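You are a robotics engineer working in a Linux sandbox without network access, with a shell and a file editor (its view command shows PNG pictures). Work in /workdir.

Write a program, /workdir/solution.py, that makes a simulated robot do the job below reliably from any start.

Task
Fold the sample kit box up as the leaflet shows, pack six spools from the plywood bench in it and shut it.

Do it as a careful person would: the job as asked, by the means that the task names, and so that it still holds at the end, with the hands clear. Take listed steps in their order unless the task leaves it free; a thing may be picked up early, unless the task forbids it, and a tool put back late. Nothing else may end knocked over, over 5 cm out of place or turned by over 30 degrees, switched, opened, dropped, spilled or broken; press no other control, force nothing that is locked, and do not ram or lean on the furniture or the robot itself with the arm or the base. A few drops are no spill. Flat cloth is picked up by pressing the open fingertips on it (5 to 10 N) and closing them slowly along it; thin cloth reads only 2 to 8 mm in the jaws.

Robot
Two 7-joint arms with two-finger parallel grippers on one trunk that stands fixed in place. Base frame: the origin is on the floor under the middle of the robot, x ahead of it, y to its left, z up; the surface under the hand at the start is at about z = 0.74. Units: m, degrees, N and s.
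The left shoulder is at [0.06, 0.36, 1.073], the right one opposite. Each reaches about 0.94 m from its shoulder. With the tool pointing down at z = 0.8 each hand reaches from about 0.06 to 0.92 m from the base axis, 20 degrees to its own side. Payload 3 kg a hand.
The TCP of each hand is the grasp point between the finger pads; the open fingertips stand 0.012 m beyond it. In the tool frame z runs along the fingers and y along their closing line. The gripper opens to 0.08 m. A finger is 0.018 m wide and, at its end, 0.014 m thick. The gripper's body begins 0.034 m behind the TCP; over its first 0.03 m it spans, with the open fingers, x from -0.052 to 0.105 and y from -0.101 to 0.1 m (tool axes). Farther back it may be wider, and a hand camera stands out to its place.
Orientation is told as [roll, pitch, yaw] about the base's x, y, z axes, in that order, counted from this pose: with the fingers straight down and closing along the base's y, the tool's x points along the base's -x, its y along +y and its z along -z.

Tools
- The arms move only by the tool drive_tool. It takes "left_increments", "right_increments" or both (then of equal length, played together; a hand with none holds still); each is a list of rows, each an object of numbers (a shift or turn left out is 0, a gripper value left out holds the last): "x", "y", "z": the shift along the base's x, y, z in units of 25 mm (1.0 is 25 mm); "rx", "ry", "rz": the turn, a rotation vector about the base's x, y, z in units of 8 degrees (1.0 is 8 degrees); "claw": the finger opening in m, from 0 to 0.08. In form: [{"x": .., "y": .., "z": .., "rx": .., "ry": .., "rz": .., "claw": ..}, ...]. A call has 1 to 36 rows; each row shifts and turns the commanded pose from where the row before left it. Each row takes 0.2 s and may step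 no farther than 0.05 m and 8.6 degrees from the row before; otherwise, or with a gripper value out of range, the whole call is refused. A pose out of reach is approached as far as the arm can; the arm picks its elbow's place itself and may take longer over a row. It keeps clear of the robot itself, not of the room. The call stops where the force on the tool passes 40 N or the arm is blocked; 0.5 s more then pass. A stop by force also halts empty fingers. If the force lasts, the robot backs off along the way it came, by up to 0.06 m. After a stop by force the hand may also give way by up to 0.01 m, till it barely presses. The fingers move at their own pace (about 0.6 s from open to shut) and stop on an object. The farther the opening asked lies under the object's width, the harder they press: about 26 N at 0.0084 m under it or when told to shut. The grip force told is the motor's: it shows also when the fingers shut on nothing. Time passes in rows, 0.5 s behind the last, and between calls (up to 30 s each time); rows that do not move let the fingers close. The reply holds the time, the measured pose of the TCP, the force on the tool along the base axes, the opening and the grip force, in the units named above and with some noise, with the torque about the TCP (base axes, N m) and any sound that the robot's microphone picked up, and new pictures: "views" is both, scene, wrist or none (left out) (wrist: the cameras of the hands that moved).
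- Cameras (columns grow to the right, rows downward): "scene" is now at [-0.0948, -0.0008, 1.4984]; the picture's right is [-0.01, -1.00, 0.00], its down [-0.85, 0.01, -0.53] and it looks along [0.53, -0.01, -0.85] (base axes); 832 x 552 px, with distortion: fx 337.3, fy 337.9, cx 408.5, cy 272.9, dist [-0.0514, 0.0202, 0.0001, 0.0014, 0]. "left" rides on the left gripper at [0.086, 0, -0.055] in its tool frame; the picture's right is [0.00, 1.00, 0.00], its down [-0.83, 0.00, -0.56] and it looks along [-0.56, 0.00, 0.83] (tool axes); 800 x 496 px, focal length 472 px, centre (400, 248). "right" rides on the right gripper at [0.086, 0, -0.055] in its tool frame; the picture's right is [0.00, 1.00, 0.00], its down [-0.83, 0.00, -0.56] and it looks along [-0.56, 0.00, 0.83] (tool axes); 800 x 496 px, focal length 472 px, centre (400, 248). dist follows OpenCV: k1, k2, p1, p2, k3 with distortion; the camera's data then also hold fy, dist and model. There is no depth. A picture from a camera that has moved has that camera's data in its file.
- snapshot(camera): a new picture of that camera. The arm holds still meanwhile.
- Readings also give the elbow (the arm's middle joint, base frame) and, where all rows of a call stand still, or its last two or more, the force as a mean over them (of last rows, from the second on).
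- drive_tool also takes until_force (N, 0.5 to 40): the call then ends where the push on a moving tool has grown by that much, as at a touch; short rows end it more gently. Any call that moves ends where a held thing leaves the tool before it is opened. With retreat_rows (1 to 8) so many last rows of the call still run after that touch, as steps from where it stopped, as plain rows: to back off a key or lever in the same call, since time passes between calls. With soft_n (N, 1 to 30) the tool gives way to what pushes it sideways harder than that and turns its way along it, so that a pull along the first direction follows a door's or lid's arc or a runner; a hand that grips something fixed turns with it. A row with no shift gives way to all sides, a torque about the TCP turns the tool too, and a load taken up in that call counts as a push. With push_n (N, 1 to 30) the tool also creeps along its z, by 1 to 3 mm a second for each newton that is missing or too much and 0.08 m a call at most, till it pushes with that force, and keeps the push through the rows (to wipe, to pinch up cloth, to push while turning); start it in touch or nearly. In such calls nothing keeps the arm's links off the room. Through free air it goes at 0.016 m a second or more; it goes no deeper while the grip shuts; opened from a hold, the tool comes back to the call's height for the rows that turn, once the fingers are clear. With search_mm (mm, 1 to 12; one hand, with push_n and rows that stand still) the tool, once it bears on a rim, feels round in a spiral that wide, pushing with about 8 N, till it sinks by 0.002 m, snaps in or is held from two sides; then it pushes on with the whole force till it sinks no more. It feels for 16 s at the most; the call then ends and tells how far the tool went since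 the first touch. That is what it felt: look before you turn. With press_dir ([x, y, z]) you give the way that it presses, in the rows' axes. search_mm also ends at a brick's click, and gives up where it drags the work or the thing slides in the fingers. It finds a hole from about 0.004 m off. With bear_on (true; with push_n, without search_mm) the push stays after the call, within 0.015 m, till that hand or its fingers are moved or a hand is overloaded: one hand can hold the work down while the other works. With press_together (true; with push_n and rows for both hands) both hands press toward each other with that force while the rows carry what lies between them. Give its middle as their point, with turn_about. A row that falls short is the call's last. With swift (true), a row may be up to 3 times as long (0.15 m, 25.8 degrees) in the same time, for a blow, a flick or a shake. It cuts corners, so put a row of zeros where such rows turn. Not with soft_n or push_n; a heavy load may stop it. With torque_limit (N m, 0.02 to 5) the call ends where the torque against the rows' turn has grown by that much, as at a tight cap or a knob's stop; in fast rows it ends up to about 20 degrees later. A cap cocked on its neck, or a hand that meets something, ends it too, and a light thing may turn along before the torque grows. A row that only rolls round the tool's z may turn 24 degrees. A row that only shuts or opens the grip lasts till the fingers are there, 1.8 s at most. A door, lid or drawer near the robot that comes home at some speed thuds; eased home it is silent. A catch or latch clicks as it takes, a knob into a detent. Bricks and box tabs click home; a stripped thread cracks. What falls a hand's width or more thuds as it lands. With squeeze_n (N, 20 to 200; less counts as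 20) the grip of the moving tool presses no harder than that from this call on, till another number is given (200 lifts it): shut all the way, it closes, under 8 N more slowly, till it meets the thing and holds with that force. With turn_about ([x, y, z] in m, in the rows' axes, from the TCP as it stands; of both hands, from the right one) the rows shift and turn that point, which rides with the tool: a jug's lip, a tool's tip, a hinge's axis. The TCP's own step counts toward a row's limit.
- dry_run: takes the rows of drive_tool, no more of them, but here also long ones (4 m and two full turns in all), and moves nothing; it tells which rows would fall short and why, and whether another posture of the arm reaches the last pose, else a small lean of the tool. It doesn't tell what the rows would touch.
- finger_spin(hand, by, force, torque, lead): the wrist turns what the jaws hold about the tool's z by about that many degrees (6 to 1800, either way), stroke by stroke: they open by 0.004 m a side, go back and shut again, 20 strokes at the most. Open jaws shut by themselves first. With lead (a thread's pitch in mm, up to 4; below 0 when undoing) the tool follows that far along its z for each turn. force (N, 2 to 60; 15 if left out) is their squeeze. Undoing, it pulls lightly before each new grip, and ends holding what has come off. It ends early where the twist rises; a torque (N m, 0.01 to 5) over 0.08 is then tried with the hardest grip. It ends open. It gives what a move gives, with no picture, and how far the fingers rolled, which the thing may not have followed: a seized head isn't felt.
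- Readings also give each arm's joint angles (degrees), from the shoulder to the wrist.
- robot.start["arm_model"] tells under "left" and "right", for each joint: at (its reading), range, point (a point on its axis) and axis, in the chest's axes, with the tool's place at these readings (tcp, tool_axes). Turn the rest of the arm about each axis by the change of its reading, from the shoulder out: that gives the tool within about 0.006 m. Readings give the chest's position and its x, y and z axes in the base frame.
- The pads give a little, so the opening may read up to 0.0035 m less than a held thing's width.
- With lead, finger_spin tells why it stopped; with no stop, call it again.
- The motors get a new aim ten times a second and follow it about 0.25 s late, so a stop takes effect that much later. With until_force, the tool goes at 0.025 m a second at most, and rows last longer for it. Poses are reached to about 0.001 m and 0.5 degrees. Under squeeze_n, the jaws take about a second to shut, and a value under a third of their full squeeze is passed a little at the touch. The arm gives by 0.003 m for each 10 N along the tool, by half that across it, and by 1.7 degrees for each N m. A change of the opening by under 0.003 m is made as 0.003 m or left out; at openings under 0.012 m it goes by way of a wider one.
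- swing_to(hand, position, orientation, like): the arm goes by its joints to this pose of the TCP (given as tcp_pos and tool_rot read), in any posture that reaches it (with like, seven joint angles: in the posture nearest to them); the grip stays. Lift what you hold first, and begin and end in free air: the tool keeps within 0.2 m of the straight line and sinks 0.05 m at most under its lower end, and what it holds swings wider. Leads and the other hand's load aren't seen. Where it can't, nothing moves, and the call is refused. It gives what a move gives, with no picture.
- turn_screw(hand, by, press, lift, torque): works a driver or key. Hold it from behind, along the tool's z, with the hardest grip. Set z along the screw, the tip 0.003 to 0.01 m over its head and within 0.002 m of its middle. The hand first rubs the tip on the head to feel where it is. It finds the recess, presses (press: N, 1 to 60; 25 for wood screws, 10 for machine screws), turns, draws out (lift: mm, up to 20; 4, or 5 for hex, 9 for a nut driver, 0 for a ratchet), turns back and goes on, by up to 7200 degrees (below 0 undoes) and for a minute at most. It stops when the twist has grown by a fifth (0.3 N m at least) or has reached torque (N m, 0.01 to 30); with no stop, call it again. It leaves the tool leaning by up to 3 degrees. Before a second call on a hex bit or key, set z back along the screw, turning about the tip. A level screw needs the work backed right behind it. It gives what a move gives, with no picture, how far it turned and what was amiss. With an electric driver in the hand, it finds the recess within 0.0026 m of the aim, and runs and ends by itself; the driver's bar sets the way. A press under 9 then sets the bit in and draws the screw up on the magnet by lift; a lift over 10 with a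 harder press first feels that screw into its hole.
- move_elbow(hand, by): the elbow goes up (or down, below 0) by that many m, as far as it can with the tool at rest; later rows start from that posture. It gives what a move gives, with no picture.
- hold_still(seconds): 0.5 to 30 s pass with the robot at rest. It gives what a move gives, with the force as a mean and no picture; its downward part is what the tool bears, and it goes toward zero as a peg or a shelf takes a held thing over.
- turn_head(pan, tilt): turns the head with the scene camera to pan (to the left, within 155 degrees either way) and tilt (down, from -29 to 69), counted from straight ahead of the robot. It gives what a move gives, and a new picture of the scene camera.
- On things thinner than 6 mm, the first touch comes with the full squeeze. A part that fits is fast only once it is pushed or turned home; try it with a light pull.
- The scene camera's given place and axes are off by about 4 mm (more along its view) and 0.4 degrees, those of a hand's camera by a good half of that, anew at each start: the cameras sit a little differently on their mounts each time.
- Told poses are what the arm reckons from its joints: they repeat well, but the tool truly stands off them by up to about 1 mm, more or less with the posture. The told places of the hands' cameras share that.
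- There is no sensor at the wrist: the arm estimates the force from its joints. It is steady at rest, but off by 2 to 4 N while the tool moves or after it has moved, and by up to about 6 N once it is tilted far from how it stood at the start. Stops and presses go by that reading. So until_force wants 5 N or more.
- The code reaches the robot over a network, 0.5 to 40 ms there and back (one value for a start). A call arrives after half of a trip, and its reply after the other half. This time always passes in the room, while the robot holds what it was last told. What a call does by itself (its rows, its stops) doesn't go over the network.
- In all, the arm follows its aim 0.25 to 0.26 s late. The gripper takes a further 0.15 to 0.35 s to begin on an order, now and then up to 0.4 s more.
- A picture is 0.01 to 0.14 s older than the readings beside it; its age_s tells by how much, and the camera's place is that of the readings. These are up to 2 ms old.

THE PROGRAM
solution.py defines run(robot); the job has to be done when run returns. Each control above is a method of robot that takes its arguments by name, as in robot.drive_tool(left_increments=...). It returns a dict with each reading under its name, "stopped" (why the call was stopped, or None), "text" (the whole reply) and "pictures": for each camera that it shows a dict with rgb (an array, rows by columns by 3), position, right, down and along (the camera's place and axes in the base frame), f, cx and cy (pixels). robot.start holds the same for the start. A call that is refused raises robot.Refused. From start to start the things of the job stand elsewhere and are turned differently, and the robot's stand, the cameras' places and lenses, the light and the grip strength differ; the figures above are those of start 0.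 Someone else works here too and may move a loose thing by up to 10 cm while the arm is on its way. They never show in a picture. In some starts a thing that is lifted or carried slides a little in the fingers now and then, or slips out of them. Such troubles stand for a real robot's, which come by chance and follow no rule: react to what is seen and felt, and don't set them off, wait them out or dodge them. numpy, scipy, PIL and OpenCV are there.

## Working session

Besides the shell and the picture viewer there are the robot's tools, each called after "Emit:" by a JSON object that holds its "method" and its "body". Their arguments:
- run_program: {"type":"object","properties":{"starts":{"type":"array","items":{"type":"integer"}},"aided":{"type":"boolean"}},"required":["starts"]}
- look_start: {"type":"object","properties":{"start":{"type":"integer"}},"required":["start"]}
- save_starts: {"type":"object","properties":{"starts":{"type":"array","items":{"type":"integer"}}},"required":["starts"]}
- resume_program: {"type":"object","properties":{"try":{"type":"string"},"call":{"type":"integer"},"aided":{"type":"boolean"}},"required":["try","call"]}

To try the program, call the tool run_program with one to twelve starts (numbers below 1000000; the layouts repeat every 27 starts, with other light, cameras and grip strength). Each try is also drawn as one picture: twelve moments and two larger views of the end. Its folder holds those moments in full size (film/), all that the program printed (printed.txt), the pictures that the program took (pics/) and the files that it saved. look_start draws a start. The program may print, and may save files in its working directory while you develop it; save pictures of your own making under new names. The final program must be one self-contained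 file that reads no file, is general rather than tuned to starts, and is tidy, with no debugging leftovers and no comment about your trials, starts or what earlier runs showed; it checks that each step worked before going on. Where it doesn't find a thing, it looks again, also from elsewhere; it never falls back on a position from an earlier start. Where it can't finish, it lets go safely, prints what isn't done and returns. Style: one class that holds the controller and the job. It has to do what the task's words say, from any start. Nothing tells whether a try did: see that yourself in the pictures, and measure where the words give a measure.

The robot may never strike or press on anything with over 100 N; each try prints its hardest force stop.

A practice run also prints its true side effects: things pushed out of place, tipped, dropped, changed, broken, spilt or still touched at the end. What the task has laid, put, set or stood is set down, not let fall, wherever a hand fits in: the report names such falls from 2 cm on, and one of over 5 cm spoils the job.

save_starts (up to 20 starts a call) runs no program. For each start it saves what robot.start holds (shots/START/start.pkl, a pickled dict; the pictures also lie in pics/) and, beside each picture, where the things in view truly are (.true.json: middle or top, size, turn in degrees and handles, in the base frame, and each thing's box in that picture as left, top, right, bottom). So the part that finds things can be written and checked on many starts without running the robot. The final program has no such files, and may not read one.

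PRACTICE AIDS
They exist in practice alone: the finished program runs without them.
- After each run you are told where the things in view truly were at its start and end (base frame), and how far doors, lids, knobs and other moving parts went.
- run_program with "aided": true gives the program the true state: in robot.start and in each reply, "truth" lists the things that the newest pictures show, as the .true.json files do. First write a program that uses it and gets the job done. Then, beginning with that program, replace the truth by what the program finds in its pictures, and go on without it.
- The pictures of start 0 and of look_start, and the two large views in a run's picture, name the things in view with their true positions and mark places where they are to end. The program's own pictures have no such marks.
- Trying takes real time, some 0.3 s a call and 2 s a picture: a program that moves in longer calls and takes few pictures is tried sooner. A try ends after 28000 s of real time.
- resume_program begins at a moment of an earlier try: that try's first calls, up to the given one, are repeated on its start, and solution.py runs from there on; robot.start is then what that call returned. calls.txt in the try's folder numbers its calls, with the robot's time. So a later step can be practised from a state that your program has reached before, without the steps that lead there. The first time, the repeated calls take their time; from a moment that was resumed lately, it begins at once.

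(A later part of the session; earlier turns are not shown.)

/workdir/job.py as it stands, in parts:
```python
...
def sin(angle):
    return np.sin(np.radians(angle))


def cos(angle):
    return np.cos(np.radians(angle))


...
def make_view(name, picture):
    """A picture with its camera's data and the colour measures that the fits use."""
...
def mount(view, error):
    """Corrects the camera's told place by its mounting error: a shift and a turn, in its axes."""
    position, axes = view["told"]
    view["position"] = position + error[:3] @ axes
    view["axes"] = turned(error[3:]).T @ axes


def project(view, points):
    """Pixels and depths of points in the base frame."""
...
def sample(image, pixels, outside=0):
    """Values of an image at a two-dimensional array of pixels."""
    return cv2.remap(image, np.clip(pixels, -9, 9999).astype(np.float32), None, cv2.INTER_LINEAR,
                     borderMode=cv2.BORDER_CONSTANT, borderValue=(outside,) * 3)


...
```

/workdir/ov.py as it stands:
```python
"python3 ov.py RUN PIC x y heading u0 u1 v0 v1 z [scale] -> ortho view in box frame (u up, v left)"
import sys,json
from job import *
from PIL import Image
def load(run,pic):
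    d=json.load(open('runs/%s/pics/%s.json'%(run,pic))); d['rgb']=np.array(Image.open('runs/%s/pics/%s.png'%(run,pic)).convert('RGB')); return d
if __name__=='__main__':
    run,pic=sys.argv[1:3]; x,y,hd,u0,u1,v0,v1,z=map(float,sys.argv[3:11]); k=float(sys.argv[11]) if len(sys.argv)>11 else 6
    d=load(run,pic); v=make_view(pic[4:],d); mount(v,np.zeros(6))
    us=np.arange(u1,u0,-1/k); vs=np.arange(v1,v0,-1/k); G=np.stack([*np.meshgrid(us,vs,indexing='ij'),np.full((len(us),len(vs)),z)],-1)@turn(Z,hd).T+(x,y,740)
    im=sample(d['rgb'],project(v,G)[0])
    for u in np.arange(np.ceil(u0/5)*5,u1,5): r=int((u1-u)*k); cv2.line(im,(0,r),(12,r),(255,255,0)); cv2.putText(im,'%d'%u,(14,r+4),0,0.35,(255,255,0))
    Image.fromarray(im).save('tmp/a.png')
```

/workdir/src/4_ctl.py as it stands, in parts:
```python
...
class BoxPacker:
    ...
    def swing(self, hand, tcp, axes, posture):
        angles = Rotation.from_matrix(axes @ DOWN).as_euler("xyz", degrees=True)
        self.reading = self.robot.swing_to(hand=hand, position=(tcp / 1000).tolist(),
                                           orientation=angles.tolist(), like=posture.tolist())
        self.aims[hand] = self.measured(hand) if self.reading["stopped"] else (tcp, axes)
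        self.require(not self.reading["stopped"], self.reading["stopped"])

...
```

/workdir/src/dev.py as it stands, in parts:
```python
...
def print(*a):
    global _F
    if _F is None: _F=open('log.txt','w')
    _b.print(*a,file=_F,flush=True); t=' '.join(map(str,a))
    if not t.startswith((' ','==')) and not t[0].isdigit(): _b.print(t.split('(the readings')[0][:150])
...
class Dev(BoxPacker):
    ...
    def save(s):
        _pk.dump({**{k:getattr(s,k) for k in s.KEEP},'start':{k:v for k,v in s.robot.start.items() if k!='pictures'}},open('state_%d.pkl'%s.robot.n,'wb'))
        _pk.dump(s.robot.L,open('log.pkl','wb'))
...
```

Emit:
{"method": "run_program", "body": {"starts": [0,11], "aided": true}}

```text
start 0: the program ran to its end; ended at 15 s after 8 calls; force stops 0; side effects: none; picture: runs/049_start0/film.png
truly, at the start (base frame, m): sample kit box middle [0.395, -0.022, 0.741], turned -84.0 degrees; spool middle [0.489, 0.175, 0.752], turned -54.0 degrees; sample kit box inside top [0.397, -0.022, 0.743], turned -84.0 degrees; spool middle [0.514, -0.206, 0.752], turned 40.0 degrees; spool middle [0.347, -0.218, 0.752], turned -11.0 degrees; spool middle [0.319, 0.225, 0.752], turned -96.0 degrees; spool middle [0.241, 0.185, 0.752], turned -72.0 degrees; spool middle [0.353, -0.297, 0.752], turned 38.0 degrees; sample kit box left lid wing middle [0.568, 0.102, 0.741], turned to 0.0 degrees (shut 90.0, open 0.0); sample kit box left back ear middle [0.476, 0.102, 0.741], turned to 0.0 degrees (shut 90.0, open 0.0); sample kit box right lid wing middle [0.589, -0.109, 0.741], turned to 0.0 degrees (shut 90.0, open 0.0); sample kit box right back ear middle [0.499, -0.128, 0.741], turned to 0.0 degrees (shut 90.0, open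 0.0); sample kit box left side middle [0.383, 0.093, 0.741], turned to 0.0 degrees (shut 90.0, open 0.0); sample kit box lid middle [0.576, -0.004, 0.741], turned to 0.0 degrees (shut 90.0, open 0.0); sample kit box back wall middle [0.488, -0.013, 0.741], turned to -0.0 degrees (shut 90.0, open 0.0); sample kit box right side middle [0.407, -0.137, 0.741], turned to 0.0 degrees (shut 90.0, open 0.0)
truly, at the end (base frame, m): spool middle [0.489, 0.175, 0.752], turned -54.0 degrees; spool middle [0.514, -0.206, 0.752], turned 40.0 degrees; sample kit box left lid wing middle [0.568, 0.102, 0.741], turned to 0.0 degrees (shut 90.0, open 0.0); sample kit box left back ear middle [0.476, 0.102, 0.741], turned to 0.0 degrees (shut 90.0, open 0.0); sample kit box right lid wing middle [0.589, -0.109, 0.741], turned to 0.0 degrees (shut 90.0, open 0.0); sample kit box lid middle [0.576, -0.004, 0.741], turned to 0.0 degrees (shut 90.0, open 0.0); sample kit box back wall middle [0.488, -0.013, 0.741], turned to -0.0 degrees (shut 90.0, open 0.0); sample kit box lid flap middle [0.659, 0.005, 0.741], turned to 0.0 degrees (shut 90.0, open 0.0); box leaflet middle [0.785, -0.007, 0.873], turned -90.0 degrees
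truly, parts that move: sample kit box left lid wing turns from 90 (shut) to 0 (open) degrees: 0 at the start, 0 to 0 on the way, 0 at the end; sample kit box left back ear turns from 90 (shut) to 0 (open) degrees: 0 at the start, 0 to 0 on the way, 0 at the end; sample kit box right lid wing turns from 90 (shut) to 0 (open) degrees: 0 at the start, 0 to 0 on the way, 0 at the end; sample kit box right back ear turns from 90 (shut) to 0 (open) degrees: 0 at the start, 0 to 0 on the way, 0 at the end; sample kit box left side turns from 90 (shut) to 0 (open) degrees: 0 at the start, 0 to 0 on the way, 0 at the end; sample kit box lid turns from 90 (shut) to 0 (open) degrees: 0 at the start, 0 to 0 on the way, 0 at the end; sample kit box back wall turns from 90 (shut) to 0 (open) degrees: -0 at the start, -0 to -0 on the way, -0 at the end; sample kit box right side turns from 90 (shut) to 0 (open) degrees: 0 at the start, 0 to 0 on the way, 0 at the end

start 11: the program ran to its end; ended at 15 s after 8 calls; force stops 0; side effects: none; picture: runs/049_start11/film.png
truly, at the start (base frame, m): sample kit box middle [0.38, -0.089, 0.741], turned -79.0 degrees; spool middle [0.323, -0.329, 0.752], turned -16.0 degrees; sample kit box inside top [0.381, -0.088, 0.743], turned -79.0 degrees; spool middle [0.505, 0.114, 0.752], turned -91.0 degrees; spool middle [0.409, 0.124, 0.752], turned -16.0 degrees; spool middle [0.415, -0.452, 0.752], turned 4.0 degrees; spool middle [0.282, 0.12, 0.752], turned -99.0 degrees; spool middle [0.479, -0.369, 0.752], turned 42.0 degrees; sample kit box left back ear middle [0.448, 0.042, 0.741], turned to 0.0 degrees (shut 90.0, open 0.0); sample kit box left lid wing middle [0.54, 0.05, 0.741], turned to 0.0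 degrees (shut 90.0, open 0.0); sample kit box back wall middle [0.471, -0.071, 0.741], turned to -0.0 degrees (shut 90.0, open 0.0); sample kit box lid middle [0.557, -0.054, 0.741], turned to 0.0 degrees (shut 90.0, open 0.0); sample kit box left side middle [0.357, 0.025, 0.741], turned to 0.0 degrees (shut 90.0, open 0.0); sample kit box lid flap middle [0.639, -0.038, 0.741], turned to 0.0 degrees (shut 90.0, open 0.0); sample kit box right side middle [0.402, -0.202, 0.741], turned to 0.0 degrees (shut 90.0, open 0.0); sample kit box right front ear middle [0.308, -0.22, 0.741], turned to -0.0 degrees (shut 90.0, open 0.0)
truly, at the end (base frame, m): sample kit box middle [0.38, -0.089, 0.741], turned -79.0 degrees; spool middle [0.505, 0.114, 0.752], turned -91.0 degrees; spool middle [0.409, 0.124, 0.752], turned -16.0 degrees; spool middle [0.415, -0.452, 0.752], turned 4.0 degrees; spool middle [0.479, -0.369, 0.752], turned 42.0 degrees; sample kit box left back ear middle [0.448, 0.042, 0.741], turned to 0.0 degrees (shut 90.0, open 0.0); sample kit box left lid wing middle [0.54, 0.05, 0.741], turned to 0.0 degrees (shut 90.0, open 0.0); sample kit box back wall middle [0.471, -0.071, 0.741], turned to -0.0 degrees (shut 90.0, open 0.0); sample kit box lid middle [0.557, -0.054, 0.741], turned to 0.0 degrees (shut 90.0, open 0.0); sample kit box lid flap middle [0.639, -0.038, 0.741], turned to 0.0 degrees (shut 90.0, open 0.0); sample kit box right side middle [0.402, -0.202, 0.741], turned to 0.0 degrees (shut 90.0, open 0.0); sample kit box right lid wing middle [0.58, -0.157, 0.741], turned to 0.0 degrees (shut 90.0, open 0.0); sample kit box right back ear middle [0.492, -0.184, 0.741], turned to 0.0 degrees (shut 90.0, open 0.0); box leaflet middle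 [0.784, -0.102, 0.873], turned -90.0 degrees
truly, parts that move: sample kit box left back ear turns from 90 (shut) to 0 (open) degrees: 0 at the start, 0 to 0 on the way, 0 at the end; sample kit box left lid wing turns from 90 (shut) to 0 (open) degrees: 0 at the start, 0 to 0 on the way, 0 at the end; sample kit box back wall turns from 90 (shut) to 0 (open) degrees: -0 at the start, -0 to -0 on the way, -0 at the end; sample kit box lid turns from 90 (shut) to 0 (open) degrees: 0 at the start, 0 to 0 on the way, 0 at the end; sample kit box left side turns from 90 (shut) to 0 (open) degrees: 0 at the start, 0 to 0 on the way, 0 at the end; sample kit box lid flap turns from 90 (shut) to 0 (open) degrees: 0 at the start, 0 to 0 on the way, 0 at the end; sample kit box right side turns from 90 (shut) to 0 (open) degrees: 0 at the start, 0 to 0 on the way, 0 at the end; sample kit box right front ear turns from 90 (shut) to 0 (open) degrees: -0 at the start, -0 to -0 on the way, -0 at the end
```

```bash
cd /workdir; ls runs/049_start0/pics | grep png | tr '\n' ' '; python3 - <<'E'
import cv2,glob,numpy as np
I=[]
for s in (0,11):
    F=sorted(glob.glob('runs/049_start%d/pics/*scene.png'%s))[-8:]
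    I+=[cv2.imread(F[i]) for i in (0,1,4)]
im=np.vstack([np.hstack(I[:3]),np.hstack(I[3:])]); cv2.imwrite('tmp/a.png',cv2.resize(im,None,fx=0.7,fy=0.7,interpolation=cv2.INTER_AREA))
E
```

```text
000_left.png 000_right.png 000_scene.png 001_scene.png 002_scene.png 003_scene.png 004_scene.png 005_scene.png 006_scene.png 007_scene.png 008_scene.png 
```

View /workdir/tmp/a.png

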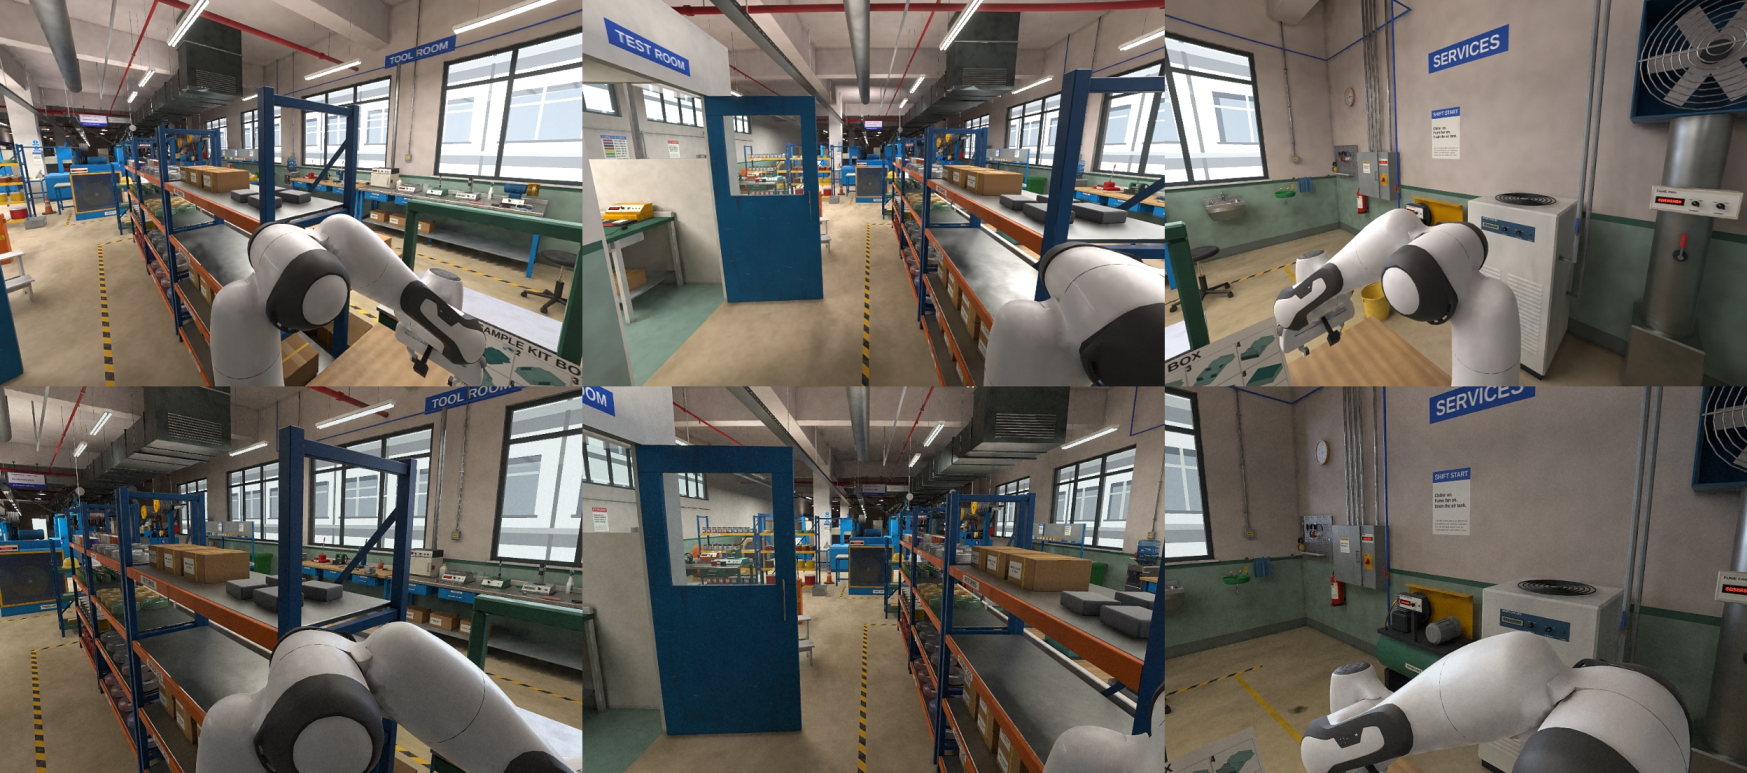

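```bash
cd /workdir; cat > tmp/q.py <<'E'
from ov import *
np.set_printoptions(suppress=True,linewidth=220,precision=0)
I=[]
for s in (0,11):
    d=load('049_start%d'%s,'001_scene'); print(d['position'],load('049_start%d'%s,'002_scene')['position'],load('049_start%d'%s,'005_scene')['position'])
    v=make_view('scene',d); mount(v,np.zeros(6))
    # cylindrical panorama: bearing x tan(elevation)
    b=np.arange(75,35,-0.1); t=np.arange(0.8,-0.5,-0.002)
    G=v['position']+1000*np.stack([np.broadcast_to(cos(b),(len(t),len(b))),np.broadcast_to(sin(b),(len(t),len(b))),np.broadcast_to(t[:,None],(len(t),len(b)))],-1)
    im=sample(d['rgb'],project(v,G)[0])
    for k in range(0,400,50): cv2.putText(im,'%d'%b[k],(k,12),0,0.4,(255,255,0)); cv2.line(im,(k,0),(k,25),(255,255,0))
    for k in range(0,650,50): cv2.putText(im,'%.1f'%t[k],(0,k+4),0,0.4,(255,255,0))
    I.append(im)
    d=load('049_start%d'%s,'000_scene'); v=make_view('scene',d); mount(v,np.zeros(6))
    xs=np.arange(1300,0,-2.); ys=np.arange(1000,200,-2.); G=np.stack([*np.meshgrid(xs,ys,indexing='ij'),np.full((len(xs),len(ys)),740.)],-1)
    im=sample(d['rgb'],project(v,G)[0])
    for k in range(0,400,50): cv2.putText(im,'%d'%ys[k],(k,12),0,0.4,(255,255,0)); cv2.line(im,(k,0),(k,25),(255,255,0))
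    for k in range(0,650,50): cv2.putText(im,'%d'%xs[k],(0,k+4),0,0.4,(255,255,0))
    I.append(im)
Image.fromarray(np.hstack(I)).save('tmp/a.png')
E
PYTHONPATH=. python3 tmp/q.py
```

```text
Traceback (most recent call last):
  File "/workdir/tmp/q.py", line 1, in <module>
    from ov import *
  File "/workdir/ov.py", line 3, in <module>
    from job import *
  File "/workdir/job.py", line 11, in <module>
    import cv2
ModuleNotFoundError: No module named 'cv2'
```

View /workdir/tmp/a.png

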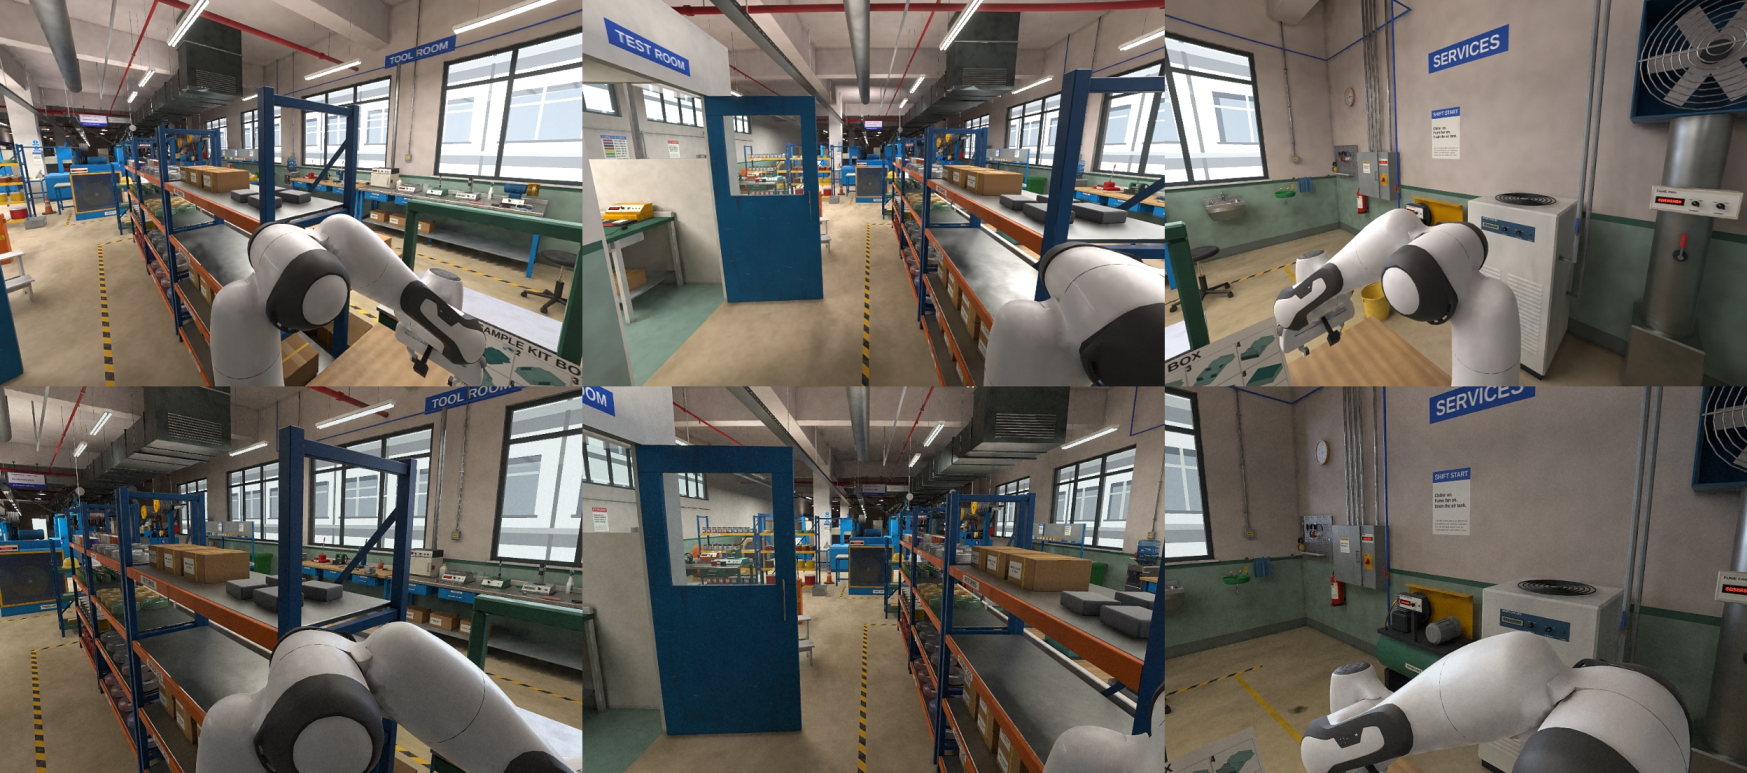

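```bash
cd /workdir && wc -l src/* && cat src/1_geo.py
```

```text
  159 src/1_geo.py
  244 src/2_see.py
  161 src/3_arm.py
  365 src/4_ctl.py
  362 src/5_job.py
  298 src/6_end.py
   99 src/dev.py
 1688 total
"""Folds the sample kit box as its leaflet shows, packs six spools in it and shuts it.

Lengths are in mm and angles in degrees. Moves are given in the box frame: its origin lies on
the bench under the middle of the box's floor, u runs toward the lid, v to the left and z up.
The box's place and the angle of every crease are measured by fitting a hinged model of the
blank to the camera pictures. Folded card springs back, so each crease is bent past its goal.
"""
from collections import namedtuple
from itertools import product, takewhile

import cv2
import numpy as np
from scipy.spatial.transform import Rotation

X, Y, Z = np.eye(3)
HANDS = ("left", "right")
OTHER = {"left": "right", "right": "left"}
SIGN = {"left": 1, "right": -1}
DOWN = np.diag([-1.0, 1.0, -1.0])   # tool axes with the fingers down, closing along y
TIP = 12.0                          # fingertips beyond the TCP
FINGER = 14.0                       # thickness of a fingertip
HALF = 1.35                         # half the card's thickness
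SPOOL_RADIUS, SPOOL_HEIGHT = 22.0, 24.0

# A hand's aim: the point between its fingertips, its axes, its opening, its travel per row.
Pose = namedtuple("Pose", "tip axes claw step", defaults=(None, None))


class Stopped(Exception):
    """A move or a check within a step went wrong; the step may be tried again."""


class Failed(Exception):
    """The job cannot be finished."""


# ---------------------------------------------------------------- geometry

def sin(angle):
    return np.sin(np.radians(angle))


def cos(angle):
    return np.cos(np.radians(angle))


def unit(angle):
    return np.array([cos(angle), sin(angle)])


def norm(vectors):
    return np.linalg.norm(vectors, axis=-1)


def turn(axis, angle):
    """Rotation matrices about unit axes; both arguments may be stacks."""
    skew = np.cross(np.eye(3), np.asarray(axis)[..., None, :])
    angle = np.asarray(angle, float)[..., None, None]
    return np.eye(3) + sin(angle) * skew + (1 - cos(angle)) * (skew @ skew)


def turn_between(start, end):
    """The rotation vector that takes one set of axes to another."""
    return Rotation.from_matrix(end @ start.T).as_rotvec(degrees=True)


def turned(vector):
    return Rotation.from_rotvec(vector, degrees=True).as_matrix()


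# ---------------------------------------------------------------- the blank

def blank_panels():
    """Each panel's parent, a point and the axis of its crease, and its outline when flat."""
    def strip(u0, v0, u1, v1):
        return [(u0, -v0), (u0, v0), (u1, v1), (u1, -v1)]

    panels = {
        "floor": (None, (0, 0), Z, strip(-71.5, 94, 71.5, 94)),
        "front wall": ("floor", (-71.5, 0), Y, strip(-71.5, 94.2, -114.7, 94.2)),
        "wall top": ("front wall", (-114.7, 0), Y, strip(-114.7, 91, -121.2, 91)),
        "inner wall": ("wall top", (-121.2, 0), Y, strip(-121.2, 91, -162.7, 88.5)),
        "back wall": ("floor", (71.5, 0), -Y, strip(71.5, 94.2, 114.7, 94.2)),
        "lid": ("back wall", (114.7, 0), -Y, strip(114.7, 89.6, 247.7, 89.6)),
        "flap": ("lid", (247.7, 0), -Y, strip(247.7, 85.2, 282.7, 73.6)),
    }
    for hand, s in SIGN.items():
        side = [(-68.3, 94), (68.3, 94), (68.3, 137.4), (-68.3, 137.4)]
        wing = [(120.2, 89.6), (120.7, 96.6), (126.7, 104.6), (138.7, 114.6), (157.7, 125),
                (228.3, 125), (241.7, 89.6)]
        panels[f"{hand} side"] = ("floor", (0, s * 94), s * X, np.multiply(side, (1, s)))
        panels[f"{hand} wing"] = ("lid", (0, s * 89.6), s * X, np.multiply(wing, (1, s)))
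        for end, e, far in (("front", -1, 124.7), ("back", 1, 118.3)):
            ear = [(68.3, 97.5), (far, 97.5), (far, 125), (far - 20, 135.5), (68.3, 135.5)]
            panels[f"{hand} {end} ear"] = (f"{hand} side", (e * 68.3, 0), -e * Y,
                                           np.multiply(ear, (e, s)))
    return panels


PANELS = blank_panels()
NAMES = list(PANELS)
PARENTS = [NAMES.index(panel[0]) if panel[0] else -1 for panel in PANELS.values()]
HINGES = np.array([(*panel[1], 0.0) for panel in PANELS.values()])
AXES = np.array([panel[2] for panel in PANELS.values()])
# A box state is x, y, z and then one angle a panel; the floor's angle is the box's heading.
SLOT = {name: 3 + i for i, name in enumerate(NAMES)}


def blank_tables(corners=7, spacing=4.0):
    """Arrays that describe the panels as convex slabs, and points along their edges."""
    outlines, planes, printed, samples = [], [], [], []
    carried = np.eye(len(NAMES), dtype=bool)
    for i, panel in enumerate(PANELS.values()):
        if i:
            carried[i] |= carried[PARENTS[i]]
        outline = np.c_[np.array(panel[3], float), np.zeros(len(panel[3]))]
        creases = [j for j in range(1, len(NAMES)) if i in (j, PARENTS[j])]
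        bounds, teal = [(*Z, HALF), (*-Z, HALF)], [True, True]
        for a, b in zip(outline, np.roll(outline, -1, 0)):
            along = (b - a) / norm(b - a)
            out = np.cross(along, Z)
            out *= np.sign(out @ (a - outline.mean(0)))
            bounds.append((*out, out @ a))
            teal.append(any(norm(np.cross([a, b] - HINGES[j], AXES[j])).max() < 0.1
                            for j in creases))
            count = max(1, int(norm(b - a) / spacing))
            samples += [(*(a + (b - a) * (k + 0.5) / count + face * Z), *along, i)
                        for k in range(count) for face in (HALF, -HALF)]
        spare = corners - len(outline)
        outlines.append(np.r_[outline, outline[[-1] * spare]])
        planes.append(bounds + bounds[-1:] * spare)
        printed.append(teal + teal[-1:] * spare)
    samples = np.array(samples)
    samples = samples[(samples[:, 0] > -162) | (abs(abs(samples[:, 1]) - 52) > 21)]  # the tabs
    return (np.array(outlines), np.array(planes), np.array(printed), carried,
            samples[:, :3], samples[:, 3:6], samples[:, 6].astype(int))


OUTLINES, PLANES, PRINTED, CARRIED_BY, EDGE_POINTS, EDGE_WAYS, EDGE_PANELS = blank_tables()


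def panel_frames(state):
    """For each panel, the rotation and shift from the flat blank to the base frame."""
    turns = turn(AXES, state[3:])
    shifts = HINGES - np.einsum("nij,nj->ni", turns, HINGES)
    shifts[0] = state[:3] + HALF * Z
    for i in range(1, len(NAMES)):
        shifts[i] = shifts[PARENTS[i]] + turns[PARENTS[i]] @ shifts[i]
        turns[i] = turns[PARENTS[i]] @ turns[i]
    return turns, shifts


def edge_points(state, shrink=1.0):
    """Points along the panels' edges in the base frame, or drawn in toward the panels' middles."""
    turns, shifts = panel_frames(state)
    points = shrink * EDGE_POINTS + (1 - shrink) * OUTLINES.mean(1)[EDGE_PANELS]
    return np.einsum("nij,nj->ni", turns[EDGE_PANELS], points) + shifts[EDGE_PANELS]
```

```bash
cd /workdir && cat src/3_arm.py
```

```text
# ---------------------------------------------------------------- the arms

def make_arm(start, hand):
    """The arm's joints, in the base frame, at the readings that its model is told for."""
    model, chest = start["arm_model"][hand], np.array(start["chest axes"])
    origin = np.array(start["chest position"])
    axes = np.array(model["axis"]) @ chest
    limits = np.array(model["range"])
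    limits[3, 0] = 30  # the elbow is straight a little below this
    return {"at": np.array(model["at"]), "limits": limits, "sign": SIGN[hand],
            "points": 1000 * (origin + np.array(model["point"]) @ chest),
            "axes": axes / norm(axes)[:, None],
            "tcp": 1000 * (origin + np.array(model["tcp"]) @ chest),
            "tool": (np.array(model["tool_axes"]) @ chest).T}


def forward(arm, joints):
    """The TCP, the tool's axes, and the joints' points and axes for a stack of postures."""
    turns = turn(arm["axes"], joints - arm["at"])
    shifts = arm["points"][..., None] - turns @ arm["points"][..., None]
    for i in range(1, 7):
        shifts[:, i] = shifts[:, i - 1] + turns[:, i - 1] @ shifts[:, i]
        turns[:, i] = turns[:, i - 1] @ turns[:, i]
    return (turns[:, 6] @ arm["tcp"] + shifts[:, 6, :, 0], turns[:, 6] @ arm["tool"],
            (turns @ arm["points"][..., None] + shifts)[..., 0],
            (turns @ arm["axes"][..., None])[..., 0])


def follow(arm, joints, tcp, axes, rounds=2):
    """The postures after reaching a pose by the least joint motion, as the arm itself does."""
    for _ in range(rounds):
        now, tool, points, ways = forward(arm, joints)
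        jacobian = np.concatenate([np.cross(ways, now[:, None] - points) / 1000, ways], 2)
        error = np.c_[(tcp - now) / 1000, 0.5 * np.cross(tool, axes, axisa=-2, axisb=-2).sum(1)]
        square = jacobian.transpose(0, 2, 1) @ jacobian + 1e-4 * np.eye(6)
        change = np.degrees(jacobian @ np.linalg.solve(square, error[..., None]))[..., 0]
        joints = joints + change / np.maximum(1, norm(change) / 40)[:, None]
    return joints


def postures_for(arm, tcp, axes, count=160):
    """A spread of postures that reach this pose."""
    scatter = np.random.default_rng(0).uniform(-1, 1, (count, 7))
    seeds = (0, 0, 0, 130, 0, 60, -45) + scatter * (130, 70, 130, 30, 90, 40, 160)
    joints = follow(arm, seeds, tcp, axes, 20)
    middle, half = arm["limits"].mean(1), np.ptp(arm["limits"], axis=1) / 2
    joints = (joints - middle + 180) % 360 - 180 + middle
    now, tool = forward(arm, joints)[:2]
    good = (norm(now - tcp) < 1) & (abs(tool - axes).max((1, 2)) < 0.01)
    return joints[good & (abs(joints - middle) < half).all(1)]


# The links as capsules: mount, two shoulder parts, upper arm, elbow, two forearm parts, three
# wrist parts, the hand and its camera.
RADII = np.array([65, 60, 60, 60, 60, 58, 36, 50, 48, 46, 32, 20])


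def capsules(arm, joints):
    """The two ends of each link's capsule, for a stack of postures."""
    tcp, tool, points, ways = forward(arm, joints)
    shoulder, elbow, wrist = points[:, 1], points[:, 3], points[:, 4]
    x, y, z = tool.transpose(2, 0, 1)

    def along(axis, way):
        return axis * np.sign((axis * way).sum(1))[:, None]

    upper, fore = along(ways[:, 2], elbow - shoulder), along(ways[:, 4], wrist - elbow)
    bulge = -arm["sign"] * ways[:, 5]
    flange = tcp - z * ((tcp - wrist) * z).sum(1)[:, None]
    return np.array([
        (shoulder - 300 * Z, shoulder - 150 * Z), (shoulder - 150 * Z, shoulder),
        (shoulder - 65 * ways[:, 1], shoulder + 65 * ways[:, 1]),
        (shoulder + 50 * upper, shoulder + 250 * upper),
        (elbow - 60 * ways[:, 3], elbow + 60 * ways[:, 3]),
        (wrist - 330 * fore, wrist - 210 * fore),
        (wrist - 200 * fore + 60 * bulge, wrist + 90 * bulge),
        (wrist + 60 * bulge, wrist + 70 * bulge), (wrist + 20 * bulge, wrist - 20 * bulge),
        (flange - 45 * z, flange + 90 * z), (tcp - 72 * z - 72 * y, tcp - 72 * z + 72 * y),
        (tcp - 62 * z - 35 * x, tcp - 60 * z + 88 * x)]).transpose(2, 0, 1, 3)


def gaps(first, second, first_links, second_links):
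    """The distances between the chosen capsules of two stacks, each against each."""
    a, b = first[..., first_links, None, :, :], second[..., None, second_links, :, :]
    da, db, apart = a[..., 1, :] - a[..., 0, :], b[..., 1, :] - b[..., 0, :], a[..., 0, :] - b[..., 0, :]
    aa, bb, ab, ar, br = (np.einsum("...i,...i", p, q) for p, q in
                          ((da, da), (db, db), (da, db), (da, apart), (db, apart)))
    s = np.clip((ab * br - ar * bb) / (aa * bb - ab * ab + 1e-6), 0, 1)
    t = np.clip((ab * s + br) / bb, 0, 1)
    s = np.clip((ab * t - ar) / aa, 0, 1)
    distances = norm(apart + da * s[..., None] - db * t[..., None])
    return distances - RADII[first_links, None] - RADII[second_links]


def hand_room(pose, points):
    """How far the hand in this pose stays from the points; its body is given 6 mm more."""
    local = (points - pose.tip) @ pose.axes
    local = np.c_[local[:, 0], abs(local[:, 1]), -local[:, 2]]
    jaw = pose.claw / 2
    parts = np.array([
        [(-9, jaw, 0), (9, jaw + 14, 17)], [(-10, jaw, 17), (10, jaw + 17, 23)],
        [(-10, jaw, 23), (10, jaw + 21, 29)], [(-11, jaw, 29), (11, jaw + 26, 46)],
        [(-37, 0, 42), (37, 107, 300)], [(-58, 0, 49), (111, 26, 100)]])
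    outside = np.maximum(parts[:, None, 0] - local, local - parts[:, None, 1])
    return (norm(np.maximum(outside, 0)) + np.minimum(outside.max(2), 0)).min()


# ---------------------------------------------------------------- ways to hold a hand

def upright(heading, lean=0, axis=X):
    """Fingers down, turned about z, then leant about an axis of the box frame."""
    return turn(axis, lean) @ turn(Z, heading) @ DOWN


def pitched(heading, lean):
    """Fingers down, leant about their closing line so that the camera rises, then turned about z."""
    return turn(Z, heading) @ upright(0, lean, Y)


def across(hand, lean=10):
    """Fingers down and closing along u, the camera on the hand's own side, leaning outward."""
    return upright(-90 * SIGN[hand], -lean * SIGN[hand])


def fork(hand, tilt=85, heading=0):
    """Fingers pointing inward from the hand's own side and closing along u, the camera on top."""
    return turn(Z, heading * SIGN[hand]) @ upright(90 * SIGN[hand], -tilt * SIGN[hand])


def front_point(wall, top, inner, along, off=HALF):
    """u and z of a point on the outer face of the inner wall, for the three creases' angles."""
    point = np.array([-71.5, HALF])
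    for length, angle in ((43.2, wall), (6.5, wall + top), (along, wall + top + inner)):
        point = point + length * unit(180 - angle)
    return point + off * unit(270 - angle)


def lid_point(wall, lid, along, off=0):
    """u and z of a point along the lid and off its inner side, for the two creases' angles."""
    return (np.array([71.5, HALF]) + 43.2 * unit(wall) + along * unit(wall + lid)
            + off * unit(wall + lid + 90))


def behind_lid(hand, wall, out=110):
    """The shut fork, behind the root of the lid's wing, with the back wall at this angle."""
    u, z = lid_point(wall, np.interp(wall, (30, 90), (5, 8)), np.interp(wall, (40, 90), (66, 52)),
                     -HALF)
    axes = fork(hand, np.interp(wall, (40, 70), (72, 85)), np.interp(wall, (40, 80), (22, 0)))
    return Pose((u + FINGER, SIGN[hand] * out, z - np.interp(wall, (70, 90), (9, 0))), axes, 0)


def shifted(pose, u=0, v=0, z=0, **changes):
    return pose._replace(tip=np.add(pose.tip, (u, v, z)), **changes)


def pressing(pose, depth):
    """The way down to a pose at which the fingers touch, and on by a depth that sets the force."""
    return [shifted(pose, z=62), shifted(pose, z=7, step=20), shifted(pose, step=1.5),
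            shifted(pose, z=-depth, step=2)]
```

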